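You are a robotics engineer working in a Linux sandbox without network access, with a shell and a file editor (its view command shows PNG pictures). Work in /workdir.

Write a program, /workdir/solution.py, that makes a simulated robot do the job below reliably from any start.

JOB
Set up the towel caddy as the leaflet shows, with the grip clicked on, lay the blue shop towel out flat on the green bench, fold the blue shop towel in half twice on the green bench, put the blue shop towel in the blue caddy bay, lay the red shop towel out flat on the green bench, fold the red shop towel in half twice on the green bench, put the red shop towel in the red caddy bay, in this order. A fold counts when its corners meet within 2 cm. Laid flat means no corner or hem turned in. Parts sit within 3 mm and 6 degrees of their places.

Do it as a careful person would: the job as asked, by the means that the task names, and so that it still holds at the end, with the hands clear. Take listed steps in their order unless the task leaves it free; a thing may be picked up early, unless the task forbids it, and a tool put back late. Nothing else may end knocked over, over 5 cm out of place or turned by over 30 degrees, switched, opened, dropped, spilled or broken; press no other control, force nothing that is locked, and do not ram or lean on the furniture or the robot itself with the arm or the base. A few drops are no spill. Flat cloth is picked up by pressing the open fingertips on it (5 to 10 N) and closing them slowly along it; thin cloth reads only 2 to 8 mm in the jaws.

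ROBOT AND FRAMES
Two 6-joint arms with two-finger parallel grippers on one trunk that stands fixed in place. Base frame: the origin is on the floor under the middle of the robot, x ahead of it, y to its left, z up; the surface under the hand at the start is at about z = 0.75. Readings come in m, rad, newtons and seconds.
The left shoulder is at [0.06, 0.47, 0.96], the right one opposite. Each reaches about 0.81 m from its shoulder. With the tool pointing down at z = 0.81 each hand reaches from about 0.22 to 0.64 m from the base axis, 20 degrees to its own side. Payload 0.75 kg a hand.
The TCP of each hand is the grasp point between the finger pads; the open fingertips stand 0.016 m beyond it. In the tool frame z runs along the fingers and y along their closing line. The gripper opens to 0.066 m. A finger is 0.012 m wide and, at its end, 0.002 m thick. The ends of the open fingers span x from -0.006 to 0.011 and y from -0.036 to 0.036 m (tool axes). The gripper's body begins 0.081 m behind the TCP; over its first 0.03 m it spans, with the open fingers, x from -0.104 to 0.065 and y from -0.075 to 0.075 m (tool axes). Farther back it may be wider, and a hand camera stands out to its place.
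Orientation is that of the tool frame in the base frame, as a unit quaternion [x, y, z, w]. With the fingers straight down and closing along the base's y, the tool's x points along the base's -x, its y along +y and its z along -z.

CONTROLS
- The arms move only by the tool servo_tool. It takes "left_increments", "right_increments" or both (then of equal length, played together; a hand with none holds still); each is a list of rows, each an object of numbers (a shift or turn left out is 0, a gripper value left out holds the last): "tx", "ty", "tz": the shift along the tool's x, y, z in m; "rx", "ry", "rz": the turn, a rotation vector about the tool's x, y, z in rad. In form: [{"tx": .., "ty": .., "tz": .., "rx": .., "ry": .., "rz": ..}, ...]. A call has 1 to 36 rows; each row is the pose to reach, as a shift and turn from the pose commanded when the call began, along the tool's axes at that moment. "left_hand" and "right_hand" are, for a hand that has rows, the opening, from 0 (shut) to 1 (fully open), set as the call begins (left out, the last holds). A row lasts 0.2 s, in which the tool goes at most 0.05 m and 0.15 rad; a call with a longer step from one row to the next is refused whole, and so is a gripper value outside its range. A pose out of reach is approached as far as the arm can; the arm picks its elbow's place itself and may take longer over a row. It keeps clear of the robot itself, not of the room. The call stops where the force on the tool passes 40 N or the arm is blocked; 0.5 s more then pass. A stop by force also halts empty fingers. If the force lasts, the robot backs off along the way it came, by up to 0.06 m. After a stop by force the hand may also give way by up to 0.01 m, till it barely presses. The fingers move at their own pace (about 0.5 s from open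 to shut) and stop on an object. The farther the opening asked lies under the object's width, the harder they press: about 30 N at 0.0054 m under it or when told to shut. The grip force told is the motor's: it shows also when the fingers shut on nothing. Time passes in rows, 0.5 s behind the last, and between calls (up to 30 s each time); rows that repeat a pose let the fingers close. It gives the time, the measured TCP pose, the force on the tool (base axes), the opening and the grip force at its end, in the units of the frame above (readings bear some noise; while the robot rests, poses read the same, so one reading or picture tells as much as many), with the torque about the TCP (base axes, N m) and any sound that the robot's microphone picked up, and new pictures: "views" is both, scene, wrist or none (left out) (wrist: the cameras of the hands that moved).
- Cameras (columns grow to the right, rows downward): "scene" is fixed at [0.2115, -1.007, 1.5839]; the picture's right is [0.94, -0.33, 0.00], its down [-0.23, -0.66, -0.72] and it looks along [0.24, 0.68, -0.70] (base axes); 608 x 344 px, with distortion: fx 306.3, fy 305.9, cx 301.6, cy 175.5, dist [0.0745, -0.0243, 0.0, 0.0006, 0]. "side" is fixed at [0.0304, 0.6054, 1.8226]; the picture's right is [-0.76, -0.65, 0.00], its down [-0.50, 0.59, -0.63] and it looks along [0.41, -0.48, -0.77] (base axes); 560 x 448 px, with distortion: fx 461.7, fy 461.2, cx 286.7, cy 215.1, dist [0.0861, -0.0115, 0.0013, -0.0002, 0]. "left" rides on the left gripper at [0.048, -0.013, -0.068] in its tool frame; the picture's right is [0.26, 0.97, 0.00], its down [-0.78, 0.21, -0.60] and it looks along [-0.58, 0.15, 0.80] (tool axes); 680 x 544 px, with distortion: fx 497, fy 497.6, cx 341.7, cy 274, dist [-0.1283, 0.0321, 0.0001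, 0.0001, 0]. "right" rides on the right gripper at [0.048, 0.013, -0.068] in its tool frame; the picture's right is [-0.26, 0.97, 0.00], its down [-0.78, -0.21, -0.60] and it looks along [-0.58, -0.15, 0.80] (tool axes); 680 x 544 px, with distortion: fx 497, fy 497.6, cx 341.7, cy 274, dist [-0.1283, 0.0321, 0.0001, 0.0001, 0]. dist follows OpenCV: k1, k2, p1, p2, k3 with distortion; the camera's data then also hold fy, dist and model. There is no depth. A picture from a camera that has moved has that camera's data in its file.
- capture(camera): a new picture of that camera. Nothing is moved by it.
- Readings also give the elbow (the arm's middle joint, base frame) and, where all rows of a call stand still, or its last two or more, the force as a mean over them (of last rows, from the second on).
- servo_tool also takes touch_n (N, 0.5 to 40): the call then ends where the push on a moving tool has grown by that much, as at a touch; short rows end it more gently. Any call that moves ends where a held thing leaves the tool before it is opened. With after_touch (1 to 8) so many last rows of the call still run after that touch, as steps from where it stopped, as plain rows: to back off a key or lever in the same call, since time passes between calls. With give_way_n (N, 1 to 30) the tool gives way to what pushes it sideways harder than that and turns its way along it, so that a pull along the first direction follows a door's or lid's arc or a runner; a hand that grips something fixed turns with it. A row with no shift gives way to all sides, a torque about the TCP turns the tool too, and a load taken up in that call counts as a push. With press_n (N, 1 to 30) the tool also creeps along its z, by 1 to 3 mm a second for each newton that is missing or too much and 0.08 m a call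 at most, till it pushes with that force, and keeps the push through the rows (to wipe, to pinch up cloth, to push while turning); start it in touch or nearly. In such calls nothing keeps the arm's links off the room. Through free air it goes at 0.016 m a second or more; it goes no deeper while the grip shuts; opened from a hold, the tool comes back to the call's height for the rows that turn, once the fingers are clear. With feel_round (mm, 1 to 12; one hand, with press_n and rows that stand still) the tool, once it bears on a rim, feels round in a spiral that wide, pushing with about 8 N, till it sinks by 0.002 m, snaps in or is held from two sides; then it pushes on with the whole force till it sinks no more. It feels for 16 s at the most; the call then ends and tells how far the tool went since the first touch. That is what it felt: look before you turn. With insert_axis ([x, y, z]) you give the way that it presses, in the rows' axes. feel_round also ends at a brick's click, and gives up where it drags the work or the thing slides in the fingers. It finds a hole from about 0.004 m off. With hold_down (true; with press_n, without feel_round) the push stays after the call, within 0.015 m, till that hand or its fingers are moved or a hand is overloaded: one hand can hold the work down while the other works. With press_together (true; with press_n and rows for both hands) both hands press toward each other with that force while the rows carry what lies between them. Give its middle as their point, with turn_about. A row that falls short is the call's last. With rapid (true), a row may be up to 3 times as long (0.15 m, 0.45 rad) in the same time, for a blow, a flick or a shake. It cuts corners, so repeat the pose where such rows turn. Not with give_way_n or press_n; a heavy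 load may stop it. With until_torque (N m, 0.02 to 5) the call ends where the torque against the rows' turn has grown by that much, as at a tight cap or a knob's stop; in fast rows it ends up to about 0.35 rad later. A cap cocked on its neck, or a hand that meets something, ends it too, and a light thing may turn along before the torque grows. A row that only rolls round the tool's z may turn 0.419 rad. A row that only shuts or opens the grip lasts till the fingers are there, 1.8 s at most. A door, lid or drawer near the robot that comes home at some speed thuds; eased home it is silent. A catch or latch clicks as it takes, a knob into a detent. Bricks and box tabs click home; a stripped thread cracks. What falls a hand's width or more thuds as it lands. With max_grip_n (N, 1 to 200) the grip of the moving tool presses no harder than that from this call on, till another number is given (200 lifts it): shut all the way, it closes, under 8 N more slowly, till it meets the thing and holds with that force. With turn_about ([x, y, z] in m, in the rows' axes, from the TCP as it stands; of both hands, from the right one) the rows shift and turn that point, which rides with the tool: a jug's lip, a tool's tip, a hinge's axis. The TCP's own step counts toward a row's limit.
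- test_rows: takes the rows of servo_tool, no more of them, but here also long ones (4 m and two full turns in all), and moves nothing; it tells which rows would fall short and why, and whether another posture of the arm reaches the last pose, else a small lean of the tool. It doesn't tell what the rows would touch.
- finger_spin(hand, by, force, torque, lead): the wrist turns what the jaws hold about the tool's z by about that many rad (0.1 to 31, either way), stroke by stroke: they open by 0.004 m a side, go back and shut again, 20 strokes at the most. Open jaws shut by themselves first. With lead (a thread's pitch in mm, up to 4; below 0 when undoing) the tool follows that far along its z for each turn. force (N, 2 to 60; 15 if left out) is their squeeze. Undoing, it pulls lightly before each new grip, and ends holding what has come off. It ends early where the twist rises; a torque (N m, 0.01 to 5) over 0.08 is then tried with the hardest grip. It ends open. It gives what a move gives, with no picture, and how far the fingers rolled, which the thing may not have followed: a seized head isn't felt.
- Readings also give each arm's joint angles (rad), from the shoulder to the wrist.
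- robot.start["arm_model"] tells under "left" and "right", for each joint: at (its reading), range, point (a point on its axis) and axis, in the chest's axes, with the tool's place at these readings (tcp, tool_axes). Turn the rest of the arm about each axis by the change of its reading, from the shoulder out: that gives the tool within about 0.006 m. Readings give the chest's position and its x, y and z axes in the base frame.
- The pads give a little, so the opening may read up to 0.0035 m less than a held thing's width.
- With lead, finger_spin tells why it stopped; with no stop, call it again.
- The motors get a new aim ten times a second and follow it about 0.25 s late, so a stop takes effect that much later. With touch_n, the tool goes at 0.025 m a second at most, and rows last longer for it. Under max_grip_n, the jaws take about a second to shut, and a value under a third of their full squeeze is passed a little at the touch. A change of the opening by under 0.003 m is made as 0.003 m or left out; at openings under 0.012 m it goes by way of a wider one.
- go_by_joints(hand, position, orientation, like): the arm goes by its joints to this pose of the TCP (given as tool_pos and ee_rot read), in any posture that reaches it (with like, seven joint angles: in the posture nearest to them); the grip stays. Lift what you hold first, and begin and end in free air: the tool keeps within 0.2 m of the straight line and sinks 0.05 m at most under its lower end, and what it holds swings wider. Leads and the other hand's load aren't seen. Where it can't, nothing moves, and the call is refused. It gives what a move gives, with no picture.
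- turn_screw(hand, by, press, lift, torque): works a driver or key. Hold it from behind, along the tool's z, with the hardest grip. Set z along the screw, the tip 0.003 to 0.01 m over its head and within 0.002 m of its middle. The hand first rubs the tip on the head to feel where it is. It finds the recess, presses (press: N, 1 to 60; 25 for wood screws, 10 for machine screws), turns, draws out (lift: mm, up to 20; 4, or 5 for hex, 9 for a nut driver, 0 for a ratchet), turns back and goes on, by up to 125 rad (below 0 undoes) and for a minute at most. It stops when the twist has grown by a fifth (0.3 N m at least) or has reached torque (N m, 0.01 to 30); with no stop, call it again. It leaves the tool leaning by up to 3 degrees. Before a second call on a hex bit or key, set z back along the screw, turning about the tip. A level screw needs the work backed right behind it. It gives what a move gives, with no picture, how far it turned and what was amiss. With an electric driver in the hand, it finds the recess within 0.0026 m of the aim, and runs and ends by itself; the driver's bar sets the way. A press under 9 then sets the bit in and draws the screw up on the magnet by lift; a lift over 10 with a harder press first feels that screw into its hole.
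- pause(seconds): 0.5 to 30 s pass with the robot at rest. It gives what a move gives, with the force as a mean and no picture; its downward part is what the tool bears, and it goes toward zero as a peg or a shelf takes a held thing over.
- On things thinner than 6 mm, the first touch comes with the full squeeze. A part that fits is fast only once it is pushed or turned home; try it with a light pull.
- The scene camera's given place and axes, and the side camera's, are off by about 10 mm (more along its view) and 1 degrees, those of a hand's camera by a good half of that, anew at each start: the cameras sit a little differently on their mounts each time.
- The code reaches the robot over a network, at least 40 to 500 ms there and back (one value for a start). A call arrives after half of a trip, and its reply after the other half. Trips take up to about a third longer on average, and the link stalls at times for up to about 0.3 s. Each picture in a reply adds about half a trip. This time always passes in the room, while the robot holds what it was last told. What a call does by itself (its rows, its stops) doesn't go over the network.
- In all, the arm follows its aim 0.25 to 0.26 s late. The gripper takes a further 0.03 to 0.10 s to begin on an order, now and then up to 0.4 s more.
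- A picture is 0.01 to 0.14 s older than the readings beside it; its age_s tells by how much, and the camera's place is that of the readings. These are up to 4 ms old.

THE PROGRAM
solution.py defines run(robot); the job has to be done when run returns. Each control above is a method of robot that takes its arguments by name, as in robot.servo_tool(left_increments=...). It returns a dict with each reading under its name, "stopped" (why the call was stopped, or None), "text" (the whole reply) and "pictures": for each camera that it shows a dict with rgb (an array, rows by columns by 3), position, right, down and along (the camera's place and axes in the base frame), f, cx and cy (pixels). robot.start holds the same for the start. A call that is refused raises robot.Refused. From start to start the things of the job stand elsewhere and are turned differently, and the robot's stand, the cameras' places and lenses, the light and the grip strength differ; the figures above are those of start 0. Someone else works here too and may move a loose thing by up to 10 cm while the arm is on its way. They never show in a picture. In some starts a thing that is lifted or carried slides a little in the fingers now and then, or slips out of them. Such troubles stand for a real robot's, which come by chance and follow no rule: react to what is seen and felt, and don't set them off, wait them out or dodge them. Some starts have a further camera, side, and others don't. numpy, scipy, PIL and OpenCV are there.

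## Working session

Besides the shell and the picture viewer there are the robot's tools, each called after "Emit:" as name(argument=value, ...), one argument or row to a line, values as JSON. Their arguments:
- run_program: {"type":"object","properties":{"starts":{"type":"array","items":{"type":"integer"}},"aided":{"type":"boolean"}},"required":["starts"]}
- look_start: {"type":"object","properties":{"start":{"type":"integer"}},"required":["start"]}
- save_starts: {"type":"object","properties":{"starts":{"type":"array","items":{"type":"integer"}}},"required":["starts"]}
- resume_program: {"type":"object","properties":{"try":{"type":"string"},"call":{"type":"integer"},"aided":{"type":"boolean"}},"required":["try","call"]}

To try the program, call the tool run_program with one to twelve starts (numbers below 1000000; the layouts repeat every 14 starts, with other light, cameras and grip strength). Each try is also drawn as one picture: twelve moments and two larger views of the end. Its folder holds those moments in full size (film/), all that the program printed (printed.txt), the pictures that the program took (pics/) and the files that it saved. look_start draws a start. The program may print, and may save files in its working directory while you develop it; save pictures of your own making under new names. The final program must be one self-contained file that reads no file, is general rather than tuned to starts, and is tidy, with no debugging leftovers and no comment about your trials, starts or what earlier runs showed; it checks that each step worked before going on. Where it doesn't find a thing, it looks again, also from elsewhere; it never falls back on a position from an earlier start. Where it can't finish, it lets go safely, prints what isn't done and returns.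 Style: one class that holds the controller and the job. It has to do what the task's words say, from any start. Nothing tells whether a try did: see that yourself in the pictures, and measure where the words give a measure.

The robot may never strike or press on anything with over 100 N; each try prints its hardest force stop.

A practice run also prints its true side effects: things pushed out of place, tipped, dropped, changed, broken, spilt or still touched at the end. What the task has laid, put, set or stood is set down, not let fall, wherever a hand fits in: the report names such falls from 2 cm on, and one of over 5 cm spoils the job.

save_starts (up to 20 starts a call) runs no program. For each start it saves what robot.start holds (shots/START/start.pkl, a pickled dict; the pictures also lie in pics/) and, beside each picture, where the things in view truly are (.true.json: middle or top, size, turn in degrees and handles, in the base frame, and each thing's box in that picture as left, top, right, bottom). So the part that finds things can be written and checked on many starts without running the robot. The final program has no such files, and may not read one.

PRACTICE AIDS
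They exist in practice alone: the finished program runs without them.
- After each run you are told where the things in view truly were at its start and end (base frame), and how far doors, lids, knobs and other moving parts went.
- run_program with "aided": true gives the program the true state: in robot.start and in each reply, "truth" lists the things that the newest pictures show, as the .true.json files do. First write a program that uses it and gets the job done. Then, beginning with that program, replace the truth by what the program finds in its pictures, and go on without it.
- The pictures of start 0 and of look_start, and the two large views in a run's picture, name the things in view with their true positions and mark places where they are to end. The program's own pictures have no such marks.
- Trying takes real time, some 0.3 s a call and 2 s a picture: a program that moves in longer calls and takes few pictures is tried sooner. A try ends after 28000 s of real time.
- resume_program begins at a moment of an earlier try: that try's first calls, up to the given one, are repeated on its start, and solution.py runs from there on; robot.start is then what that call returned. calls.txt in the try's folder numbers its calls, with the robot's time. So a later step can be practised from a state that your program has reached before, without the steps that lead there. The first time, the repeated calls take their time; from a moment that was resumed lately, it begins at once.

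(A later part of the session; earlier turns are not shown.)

```bash
cd /workdir && ls && wc -l src/*.py && cat solution.py && cat src/p0_head.py
```

```text
__pycache__
base.py
build.py
cal.pkl
cal2.pkl
dev.py
devrun.py
dry.py
dry2.py
fits.pkl
job.py
lg.sh
mont.py
pics
pri.pkl
runs
sh.py
shots
so.py
solution.py
src
start0
sw.py
t1.py
t10.py
t11.py
t12.py
t13.py
t14.py
t15.py
t16.py
t2.py
t3.py
t4.py
t5.py
t6.py
t7.py
t8.py
t9.py
v
vis.py
  178 src/p0_head.py
   76 src/p1_init.py
  184 src/p2_motion.py
  199 src/p3_vision.py
  115 src/p4_calib.py
  276 src/p5_caddy.py
  105 src/p6_towel_vision.py
  315 src/p7_towel.py
 1448 total
import sys; sys.path.insert(0,'/workdir')
from devrun import *
@guarded
def run(robot):
    s=Dev.load(robot,'/workdir/runs/026_start0/caddy.pkl')
    s.put_away('blue'); s.mark('blue_done'); s.put_away('red'); s.park('left'); s.park('right')
"""Sets up the towel caddy, then flattens, folds and stows the two shop towels.

World coordinates are the robot's base frame. The caddy's frame has its origin on the bench
under the caddy's middle, u along the caddy toward the RED bay, v to the left and z up.
A pose is a pair (position, rotation matrix).
"""
import itertools
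from types import SimpleNamespace

import cv2
import numpy as np
from scipy import ndimage
from scipy.optimize import least_squares
from scipy.spatial.transform import Rotation

HANDS = ("left", "right")
UP = np.array([0.0, 0.0, 1.0])
BENCH_Z = 0.75
JAW = 0.066                      # full opening
FINGERTIP = np.array([0.0039, 0.0, 0.0155])

# Arm: the six live joints among the seven readings, and how stiffly their motors hold (N m/rad).
JOINTS = [0, 1, 3, 4, 5, 6]
STIFFNESS = np.array([80.0, 135.0, 200.0, 30.0, 60.0, 12.0])
ROW_TIME, ROW_SHIFT, ROW_TURN, MAX_ROWS = 0.2, 0.049, 0.147, 36

# Where the hands wait, and their views of the caddy for calibration: the TCP's offset from the
# caddy's middle (m), then yaw, pitch and roll (degrees).
PARKED = {"left": (0.27, 0.40, 1.05), "right": (0.27, -0.45, 1.08)}
CADDY_VIEWS = {
    "right": [(0.04, -0.08, 0.21, 85, 12, 10), (0.01, -0.08, 0.22, 70, -5, 35), (-0.09, 0.12, 0.25, 70, -40, -35),
              (-0.18, 0.04, 0.19, 5, 35, 10), (-0.09, 0.23, 0.20, -30, 30, -35), (-0.01, 0.14, 0.19, -55, 0, -35),
              (0.06, -0.03, 0.34, -110, -40, -25), (-0.14, -0.01, 0.24, -105, -35, 40)],
    "left": [(0.03, 0.48, 0.22, -120, 40, 35), (-0.10, 0.46, 0.38, -125, 10, 50), (-0.15, 0.33, 0.29, -120, -25, 40),
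             (-0.01, 0.39, 0.19, -60, 40, -50), (-0.13, 0.27, 0.27, 0, -35, -50), (-0.13, 0.38, 0.24, 0, -10, -50)]}

# How far the joints' zeros, the camera's place and turn and the shoulder's place and tilt may be off.
CALIBRATION_SPREAD = [0.015] * 3 + [0.06, 0.04, 0.04] + [0.01] * 3 + [0.015] * 3 + [0.005, 0.005, 0.002] + [0.006] * 2

# The caddy, in its own frame.
CADDY_U, CADDY_V, RIM, FLOOR = 0.206, 0.101, 0.045, 0.006
LABELS = {"red": 0.094, "blue": -0.100}
SPARE_SLOT = (0.190, 0.0, FLOOR)

# Looks at the caddy: the place (u, v), the camera's distance and the hand's yaw and pitch (degrees).
SURVEYS = [[(0.10, 0, 0.30, 0, -5), (-0.04, 0, 0.30, 0, -50), (-0.10, 0, 0.28, 0, -28)],
           [(0.08, 0, 0.33, 90, -20), (-0.08, 0, 0.33, 90, -20), (0, 0, 0.33, -80, -20), (0.16, 0, 0.25, 0, -15)],
           [(0, 0, 0.36, 0, -30), (-0.1, 0.2, 0.33, 0, -25), (0.12, 0.2, 0.33, 0, -10), (-0.1, -0.17, 0.3, 0, -25),
            (0.1, -0.17, 0.3, 0, -10)]]
STANDING = [0.01, 0.01, 0.0002, 0.002, 0.002, 0.1]      # how far a standing part may be from a guess

# The parts, in the leaflet's order. Each is a plate across the caddy with its origin in the middle of
# its foot: half of its outline (v, z), its thickness and how its edges are rounded. hold is the height
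# of the fingertips on it and entry its height over the seat where it first meets the caddy. It goes in
# leaning toward +u or -u, so that one edge catches while it slides in from beside its place.
CLIP = dict(outline=[(0.025, 0), (0.025, 0.040)], thick=0.015, rounded=0.0005, hold=0.029, by_ends=True,
            entry=0.030, notch=0.008, feel=2, push=8)
DIVIDER = SimpleNamespace(
    name="divider", colour="brown", outline=[(0.094, 0), (0.094, 0.039), (0.045, 0.060), (0.030, 0.060), (0.030, 0.072)],
    thick=0.008, rounded=0.0, hold=0.050, by_ends=False, pitch=0.0, seat=(0, 0, FLOOR), pause=0.05, entry=0.039,
    notch=0.0, lean=0.26, beside=-0.0025, feel=4, push=4, view=(0.0, 0, 0.27, 0, 5))
GRIP = SimpleNamespace(
    name="grip", colour="grey", outline=[(0.042, 0), (0.042, 0.026)], thick=0.020, rounded=0.003, hold=0.010,
    by_ends=False, pitch=0.0, seat=(0, 0, 0.066), pause=0.0, entry=0.012, notch=0.0, lean=-0.26, beside=-0.003,
    feel=4, push=28, view=(0.02, 0, 0.27, 0, 5))
PARTS = [DIVIDER, GRIP,
         SimpleNamespace(name="red clip", colour="red", pitch=0.1, seat=(0.203, 0, 0.015), pause=-0.17, lean=-0.26,
                         beside=-0.003, view=(0.15, 0, 0.22, 0, 0), **CLIP),
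         SimpleNamespace(name="blue clip", colour="blue", pitch=-0.3, seat=(-0.203, 0, 0.015), pause=0.0, lean=0.26,
                         beside=0.003, view=(-0.15, 0, 0.22, 170, 0), **CLIP)]

# The towels: their side, and the middle of the place where they are laid out and folded.
SIDE = 0.278
WORK = np.array([0.415, -0.015, BENCH_Z])
TOWEL_PLACES = [(0.40, 0.25), WORK[:2], (0.62, 0.05), (0.62, 0.38), (0.28, 0.42), (0.40, -0.38)]
TOWEL_VIEWS = [("right", (0.3, -0.45)), ("left", (0.3, 0.45)), ("left", (-0.5, 0.0))]
INSET = 0.016                    # from a towel's side to the hand on its hem

# The way of a hem that is lifted and laid away from the robot (x, height), and the arc of a fold
# (both as shares of its length).
LIFT = [(0.33, 0.22), (0.27, 0.31), (0.235, 0.30)]
LAY = [(0.235, 0.27), (0.285, 0.25), (0.345, 0.22), (0.405, 0.16), (0.46, 0.085), (0.50, 0.035), (0.54, 0.006)]
ARC = [(0.1, 0.11), (0.3, 0.29), (0.5, 0.40), (0.7, 0.31), (0.87, 0.16), (0.97, 0.05), (1.0, 0.0)]

# The way of a folded towel's spine over the caddy's left side into a bay (v, z), and the looks at the bays.
STOW = [(0.17, 0.155), (0.12, 0.135), (0.06, 0.125), (0.015, 0.095), (-0.02, 0.055), (-0.042, 0.02)]
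BAY_VIEWS = {colour: [(u, 0, 0.33, 0, -35), (u, 0, 0.33, 90, -35)] for colour, u in LABELS.items()}


class JobError(Exception):
    """A step could not be finished."""


def turn(vector):
    """Rotation matrix of a rotation vector."""
    return cv2.Rodrigues(np.asarray(vector, float))[0]


def turn_of(matrix):
    """Rotation vector of a rotation matrix."""
    return Rotation.from_matrix(matrix).as_rotvec()


def unit(vector):
    vector = np.asarray(vector, float)
    return vector / (np.linalg.norm(vector, axis=-1, keepdims=True) + 1e-12)


def wrap(angle):
    return (angle + np.pi) % (2 * np.pi) - np.pi


def heading(angle):
    return np.array([np.cos(angle), np.sin(angle), 0.0])


def bearing(vector):
    return float(np.arctan2(vector[1], vector[0]))


def at(point, height):
    """The point above the bench at this height."""
    return np.array([point[0], point[1], BENCH_Z + height])


def hand_down(yaw, pitch=0.0, roll=0.0):
    """Fingers down, the camera looking toward yaw; pitch leans them ahead, roll to the left."""
    return turn([0, 0, yaw]) @ turn([0, -pitch, 0]) @ turn([roll, 0, 0]) @ np.diag([-1.0, 1.0, -1.0])


def fingertips_at(point, rotation):
    """The tool's pose that puts the fingertips at the point."""
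    return np.asarray(point, float) - rotation @ FINGERTIP, rotation


def fingertips_of(pose):
    return pose[0] + pose[1] @ FINGERTIP


def fingertips_over(point, rotation, height=0.0):
    """The tool's pose with the fingertips over the point and their lowest corner at this height."""
    return fingertips_at(at(point, height + 0.005 * abs(rotation[2, 0])), rotation)


def body_of(pose):
    """The corners of a box round the gripper's body."""
    return pose[0] + np.array(list(itertools.product((-0.105, 0.07), (-0.075, 0.075), (-0.081, -0.14)))) @ pose[1].T


def placed(u=0.0, v=0.0, z=0.0):
    return np.array([u, v, z], float), np.eye(3)


def raised(pose, height):
    return pose[0] + height * UP, pose[1]


def compose(a, b):
    return a[0] + a[1] @ b[0], a[1] @ b[1]


def invert(a):
    return -a[1].T @ a[0], a[1].T


def blend(a, b, share):
    return a[0] + share * (b[0] - a[0]), turn(share * turn_of(b[1] @ a[1].T)) @ a[1]


def nudge(pose, step):
    """The pose shifted and turned in place by a six-vector in the outer frame."""
    return pose[0] + step[:3], turn(step[3:]) @ pose[1]


def gap(a, b):
    """The six-vector that nudges pose a into pose b."""
    return np.r_[b[0] - a[0], turn_of(b[1] @ a[1].T)]
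```

```bash
cd /workdir && cat src/p7_towel.py
```

```text
    # -------------------------------------------------------------- handling a towel

    def can_work(self, hand, pose):
        """Whether the hand can be at this pose near the bench, clear of the room and of the robot's body."""
        return self.clear_of_room(pose) and body_of(pose)[:, 0].min() > 0.165 and self.posture(hand, pose) is not None

    def holds_cloth(self, hand):
        return 0.0009 < self.width(hand) < 0.02

    def approach(self, towel, poses, opening):
        """Brings the hands over their poses, by way of a look. Tells whether the towel is still as it was."""
        middle = np.mean([pose[0] for pose in poses.values()], 0)
        for hand in HANDS:
            if hand not in poses:
                self.park(hand)
        for hand, pose in poses.items():
            self.jump(hand, (pose[0] + 0.09 * UP + 0.03 * unit(pose[0] - middle), pose[1]))
        self.move({hand: raised(pose, 0.07) for hand, pose in poses.items()}, grip=dict.fromkeys(poses, opening))
        return all(self.unmoved(towel, self.look(hand), fingertips_of(pose)) for hand, pose in poses.items())

    def touch_down(self, poses, force):
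        """Lowers the fingertips onto the cloth at the poses and presses them on it."""
        self.move({hand: raised(pose, 0.025) for hand, pose in poses.items()})
        push = np.outer([0, 0, 0, 0.4, 0.8, 1], -force * UP)
        self.follow({hand: [raised(pose, z) for z in (0.016, 0.007, 0.002, 0, 0, 0)] for hand, pose in poses.items()},
                    forces=dict.fromkeys(poses, push))

    def let_go(self, hands, opening=0.45):
        """Opens the hands and lifts them off the cloth."""
        self.follow({hand: [self.arms[hand].goal] * 3 for hand in hands}, grip=dict.fromkeys(hands, opening))
        self.move({hand: self.pose(hand)[0] + 0.09 * UP for hand in hands}, speed=0.15)
        self.hold(hands, grip=dict.fromkeys(hands, 1.0))

    def slide_towel(self, towel, point, goal, angle):
        """Slides the towel under two fingertips so that it turns by the angle and its point comes to the goal.

        Returns it as it then lies.
        """
        depth = ndimage.distance_transform_edt(towel.inner)
        deep = towel.points[depth > 0.6 * depth.max()]
        middle = at(deep[np.argmin(np.linalg.norm(deep - towel.centre, axis=1))], 0)
        axis = bearing(np.linalg.eigh(np.cov(towel.points[towel.inner][:, :2].T))[1][:, 1])
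        end, options = goal + turn(angle * UP) @ (middle - point), []
        for hand, yaw in itertools.product(HANDS, axis + np.arange(8) * np.pi / 4):
            path = [fingertips_over(middle + share * (end - middle), hand_down(yaw + share * angle), 0.002)
                    for share in np.linspace(0, 1, 13)]
            steps = len(list(itertools.takewhile(lambda pose: self.can_work(hand, pose), path)))
            rolls = np.array([self.posture(hand, pose)[5] for pose in path[:steps]])
            steps = min([steps, *(np.flatnonzero(np.abs(np.diff(rolls)) > 1) + 1)])
            if steps > 1:
                options.append((steps - 0.9 * np.cos(yaw - axis) ** 2 - 0.1 * np.abs(rolls).max(), hand, path[:steps]))
        if not options:
            return towel
        _, hand, path = max(options, key=lambda option: option[0])
        if self.approach(towel, {hand: path[0]}, 1.0):
            self.move({hand: raised(path[0], 0.03)})
            for level in (0.018, 0.012, 0.006, 0.0):
                self.follow({hand: [raised(path[0], level)] * 2}, forces={hand: -2 * UP})
                height = self.pose(hand)[0][2] - path[0][0][2]
                if height > level + 0.001:
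                    break
            self.log("slide", hand, len(path), np.degrees(angle), level, height)
            self.move({hand: [raised(pose, max(level, height - 0.001)) for pose in path]}, speed=0.1, rest=1,
                      forces={hand: -3 * UP})
            self.move({hand: self.pose(hand)[0] + 0.09 * UP})
        return self.find_towel(towel.colour, fingertips_of(self.pose(hand)))

    @staticmethod
    def hem_pose(grip, inside, height=0.0, tilt=0.0):
        """The tool's pose with its fingertips this far inside the hem; tilt points them inward."""
        rotation = turn(tilt * np.cross(grip.inward, UP)) @ hand_down(bearing(grip.along), grip.pitch)
        return fingertips_over(grip.point + inside * grip.inward, rotation, grip.point[2] - BENCH_Z + height)

    def plan_grips(self, hems):
        """Grips on hems, given for each hand as a point, the way along it and the way into the cloth. None if
        the hands cannot be there together."""
        for pitch in np.arange(0.2 * (len(hems) - 1), 0.71, 0.05):
            grips = {hand: SimpleNamespace(point=point, along=along, inward=inward, pitch=pitch)
                     for hand, (point, along, inward) in hems.items()}
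            poses = [self.hem_pose(grip, 0.012) for grip in grips.values()]
            ways = np.array([heading(angle) for angle in np.arange(0, np.pi, 0.2)]).T
            apart = len(poses) == 1 or ((body_of(poses[0]) @ ways).min(0) - (body_of(poses[1]) @ ways).max(0)).max() > 0.01
            if apart and all(map(self.can_work, grips, poses)):
                return grips
        return None

    def pinch(self, towel, grips):
        """Pinches up the top ply at each grip. Tells whether every hand holds it."""
        poses = {hand: self.hem_pose(grip, 0.012) for hand, grip in grips.items()}
        if not self.approach(towel, poses, 0.032 / JAW):
            return False
        self.touch_down(poses, 6)
        self.hold(list(grips), 2, grip=dict.fromkeys(grips, 0.0), max_grip_n=30)
        self.log("pinched", [(gap(poses[hand], self.pose(hand))[:3] * 1000, self.width(hand)) for hand in grips])
        return all(map(self.holds_cloth, grips))

    def scoop(self, towel, grips, bite, tilt):
        """Takes all plies at each grip: the inner finger stands on them while the outer one sweeps in from
        the bench. Tells whether every hand holds them."""
        def poses(width):
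            return {hand: self.hem_pose(grip, bite - width / 2, width / 2 * np.sin(tilt), tilt)
                    for hand, grip in grips.items()}

        if not self.approach(towel, poses(bite + 0.008), (bite + 0.008) / JAW):
            return False
        self.touch_down(poses(bite + 0.008), 4)
        for width in np.linspace(bite + 0.008, 0.006, 5)[1:]:
            self.follow({hand: [pose] for hand, pose in poses(width).items()},
                        forces={hand: 1.5 * grip.inward - 4 * UP for hand, grip in grips.items()},
                        grip=dict.fromkeys(grips, width / JAW * (width > 0.007)), max_grip_n=30)
        self.hold(list(grips), 2)
        self.log("scooped", [(gap(poses(0.006)[hand], self.pose(hand))[:3] * 1000, self.width(hand)) for hand in grips])
        return all(map(self.holds_cloth, grips))

    def carry(self, routes, speed):
        """Moves held cloth; after a stop it goes on to the routes' ends. Tells whether every hand still holds it."""
        if self.move(routes, speed):
            self.move({hand: route[-1] for hand, route in routes.items()}, speed)
        return all(map(self.holds_cloth, routes))

    @staticmethod
    def hem_at(corner, side, toward=None):
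        """Where to take the hem that runs ahead (side 1) or behind (-1) from a corner."""
        along = corner.ahead if side > 0 else corner.behind
        point = corner.point + INSET * along
        if toward is not None:
            along = heading(bearing(along) + np.clip(wrap(bearing(toward - point) - bearing(along)), -0.35, 0.35))
        return point, along, side * np.cross(UP, along)

    def choose_hem(self, towel, boldness):
        """The two ends of what is most likely one whole hem, with the grips on them if they are in reach."""
        corners, options = self.corners_of(towel)[:6], []
        for first, second in itertools.permutations(corners, 2):
            between = np.roll(towel.blur, -first.index)[:(second.index - first.index) % len(towel.blur)]
            span = np.linalg.norm(first.point - second.point)
            if 0.11 < span < SIDE + 0.012 and len(between) < 1100 * SIDE and max(first.doubt, second.doubt) < 2.7:
                ends = sorted([self.hem_at(first, 1, second.point), self.hem_at(second, -1, first.point)],
                              key=lambda end: -end[0][1])
                grips = self.plan_grips(dict(zip(HANDS, ends)))
                cost = first.doubt + second.doubt + between.mean() / 3 + 6 * (SIDE - span) + 0.7 * (not grips)
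                options.append((cost + boldness * self.chance.normal(), ends, grips))
        self.log("pairs", [(cost, ends[0][0][:2], ends[1][0][:2], bool(g)) for cost, ends, g in sorted(options, key=lambda pair: pair[0])[:3]])
        return min(options, key=lambda option: option[0])[1:] if options else (None, None)

    def present_hem(self, towel, ends):
        """Slides the towel so that these ends lie between the arms. A spread towel would crumple if turned far."""
        middle = (ends[0][0] + ends[1][0]) / 2
        angle = np.pi / 2 - bearing(ends[0][0] - ends[1][0])
        angle = angle if towel.area < 0.4 * SIDE ** 2 else np.clip(angle, -0.2, 0.2)
        nearest, rightmost, _ = ((towel.outline - middle) @ turn(angle * UP).T).min(0)
        x = max(np.clip(middle[0], 0.37, 0.41), 0.24 - nearest)
        return self.slide_towel(towel, middle, at((x, max(WORK[1], -0.22 - rightmost)), 0), angle)

    def lay_out(self, hands):
        """Lifts the held corners till the towel hangs, and lays it down away from the robot."""
        def way(stops):
            return {hand: [fingertips_over((x, WORK[1] + side * (SIDE / 2 - INSET - 0.001)),
                                           hand_down(-side * np.pi / 2, 0.2), height * (1.5 - 0.25 * len(hands)))
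                           for x, height in stops] for hand in hands for side in [1 if hand == "left" else -1]}

        lift = way(LIFT)
        self.carry({hand: [raised(self.arms[hand].goal, 0.06)] + lift[hand] for hand in hands}, 0.2)
        self.log("hanging", [self.width(hand) for hand in hands])
        self.hold(hands, 3)
        self.carry(way(LAY), 0.15)

    def grip_in_caddy(self, towel):
        """A grip in the middle of a towel that lies in or on the caddy, away from the walls. None if it lies clear."""
        u, v, _ = np.moveaxis(np.abs((towel.points - self.caddy[0]) @ self.caddy[1]), 2, 0)
        beyond = np.maximum(u - CADDY_U, v - CADDY_V)
        if (towel.inner & (beyond < -0.01)).sum() < 2500:
            return None
        free = (beyond < -0.035) & (u > 0.08) | (beyond > 0.03)
        k = np.unravel_index(np.argmax(ndimage.distance_transform_edt(towel.inner) * free), free.shape)
        along, inward, _ = self.caddy[1].T
        return self.plan_grips({"right": (at(towel.points[k], (FLOOR + 0.002) * (beyond[k] < 0)) - 0.012 * inward,
                                          along, inward)})

    def spread(self, towel, boldness):
        """Takes the towel by two corners, or else by one, and lays it out. Returns it as it then lies.

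        boldness is how far chance may overrule the choice of corners.
        """
        grips = self.grip_in_caddy(towel)
        for slides_left in range(2, -1, -1) if not grips else ():
            ends, grips = self.choose_hem(towel, boldness)
            if grips or not ends or not slides_left:
                break
            towel = self.present_hem(towel, ends)
        singles = ({hand: self.hem_at(corner, side)} for corner in self.corners_of(towel) for hand in HANDS
                   for side in (-1, 1))
        grips, place = grips or next(filter(None, map(self.plan_grips, singles)), None), towel.centre
        if not grips:
            raise JobError(f"the {towel.colour} towel is out of reach")
        if self.pinch(towel, grips):
            self.lay_out(list(grips))
            place = WORK
        self.let_go(list(grips))
        return self.find_towel(towel.colour, place)

    def plan_fold(self, towel, width):
        """How the far side of this width is laid on the near one: its turn from facing the robot, and the grips
        where it begins and where it ends (None if out of reach)."""
        quad = self.quad_of(towel)
        sides = np.roll(quad.corners, -1, 0) - quad.corners
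        angles = [wrap(np.pi / 2 - bearing(sides[k] - sides[k - 2])) for k in range(4)]
        far = min(range(4), key=lambda k: abs(angles[k]) + 9 * (abs(quad.sides[k] - width) > 0.06))
        far_right, far_left, near_left, near_right = np.roll(quad.corners, -far, 0)
        plans = []
        for left, right in ((far_left, far_right), (near_left, near_right)):
            along = unit(left - right)
            middle, reach = (left + right) / 2, (np.linalg.norm(far_left - far_right) / 2 - INSET) * along
            plans.append(self.plan_grips({"left": (middle + reach, -along, np.cross(UP, along)),
                                          "right": (middle - reach, along, np.cross(UP, along))}))
        return angles[far], *plans

    def fold(self, towel, width):
        """Folds the towel, which is this wide, in half toward the robot, or first slides it to where that can
        be done. Returns it as it then lies."""
        angle, grips, goals = self.plan_fold(towel, width)
        if not grips or not goals or abs(angle) > 0.3:
            return self.slide_towel(towel, towel.centre, WORK, angle)
        if self.scoop(towel, grips, 0.028, 0.07):
            routes = {}
            for hand, goal in goals.items():
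                start, end = self.pose(hand), self.hem_pose(goal, -0.015, 0.011)
                length = np.linalg.norm(end[0] - start[0])
                routes[hand] = [raised(blend(start, end, share), height * length) for share, height in ARC]
            self.carry(routes, 0.12)
        self.let_go(list(grips))
        return self.find_towel(towel.colour, (towel.centre + sum(goal.point for goal in goals.values()) / 2) / 2)

    def stow(self, towel):
        """Takes the folded towel by its spine and draws it over the caddy's side into its bay."""
        corners = self.quad_of(towel).corners
        sides = np.roll(corners, -1, 0) - corners
        far = np.argmax(sides[:, 1])
        along = unit(sides[far] - sides[far - 2])
        grips = self.plan_grips({"right": (towel.centre + ((corners[far] + sides[far] / 2 - towel.centre)
                                                           @ np.cross(along, UP)) * np.cross(along, UP),
                                           along, np.cross(UP, along))})
        if not grips:
            self.slide_towel(towel, towel.centre, WORK - [SIDE / 4, 0, 0], np.pi / 2 - bearing(along))
            return
        self.survey(BAY_VIEWS[towel.colour][:1])

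        def way(stops):
            return [compose(self.caddy, fingertips_at((LABELS[towel.colour], v, z), hand_down(0.0))) for v, z in stops]

        if self.scoop(towel, grips, 0.032, 0.1):
            lift = [self.hem_pose(grips["right"], inside, height) for inside, height in ((0.045, 0.04), (0.08, 0.10), (0.10, 0.16))]
            if self.carry({"right": lift}, 0.1) and self.carry({"right": way(STOW[:1])}, 0.12):
                view = self.look("right")
                sight = None if self.track_caddy(view) else self.sight_caddy(view, self.search_caddy(view))
                if sight and sight.support > 120:
                    self.place_caddy(sight.pose)
                self.carry({"right": way(STOW)}, 0.08)
        self.let_go(["right"])

    def is_stowed(self, colour):
        """Whether the towel lies folded within its bay."""
        self.park("left")
        views = self.survey(BAY_VIEWS[colour])
        middle = compose(self.caddy, placed(LABELS[colour]))[0]
        towel = self.outline_towel(colour, views, middle, FLOOR + 0.006)
        if not towel:
            return False
        self.seen(towel, views)
        u, v, _ = np.abs((self.quad_of(towel).corners - middle) @ self.caddy[1]).max(0)
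        return self.folds_of(towel) == 2 and u < 0.099 and v < CADDY_V

    def put_away(self, colour):
        """Lays the towel out, folds it twice and stows it. What comes next is read from how it lies."""
        towel, folds, passes = self.find_towel(colour), None, 0
        for _ in range(30):
            seen = self.folds_of(towel)
            folds = seen if seen == 0 or (folds is not None and seen in (folds, folds + 1)) else None
            self.log("STATE", colour, folds)
            self.mark(f"{colour}_{self.robot.n}")
            if folds is None:
                towel, passes = self.spread(towel, 0.3 * max(0, passes - 3)), passes + 1
            elif folds < 2:
                towel = self.fold(towel, SIDE / (folds + 1))
            else:
                self.stow(towel)
                if self.is_stowed(colour):
                    return
                towel = self.find_towel(colour, towel.centre)
        raise JobError(f"the {colour} towel is not folded and stowed")

    # ------------------------------------------------------------------------- job

    def retire(self, hand):
        """Sets down whatever the hand still holds and takes it out of the way."""
        self.move({hand: self.pose(hand)[0] + 0.05 * UP})
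        self.park(hand)

    def run(self):
        steps = [("find the caddy", self.calibrate), ("set up the caddy", self.set_up_caddy),
                 ("put away the blue towel", lambda: self.put_away("blue")),
                 ("put away the red towel", lambda: self.put_away("red"))]
        while steps:
            try:
                steps[0][1]()
            except (JobError, self.robot.Refused) as trouble:
                print(f"Stopped: {trouble}. Not done: {', '.join(name for name, _ in steps)}.")
                break
            steps.pop(0)
        for hand in HANDS:
            self.park(hand)


def run(robot):
    TowelJob(robot).run()
```

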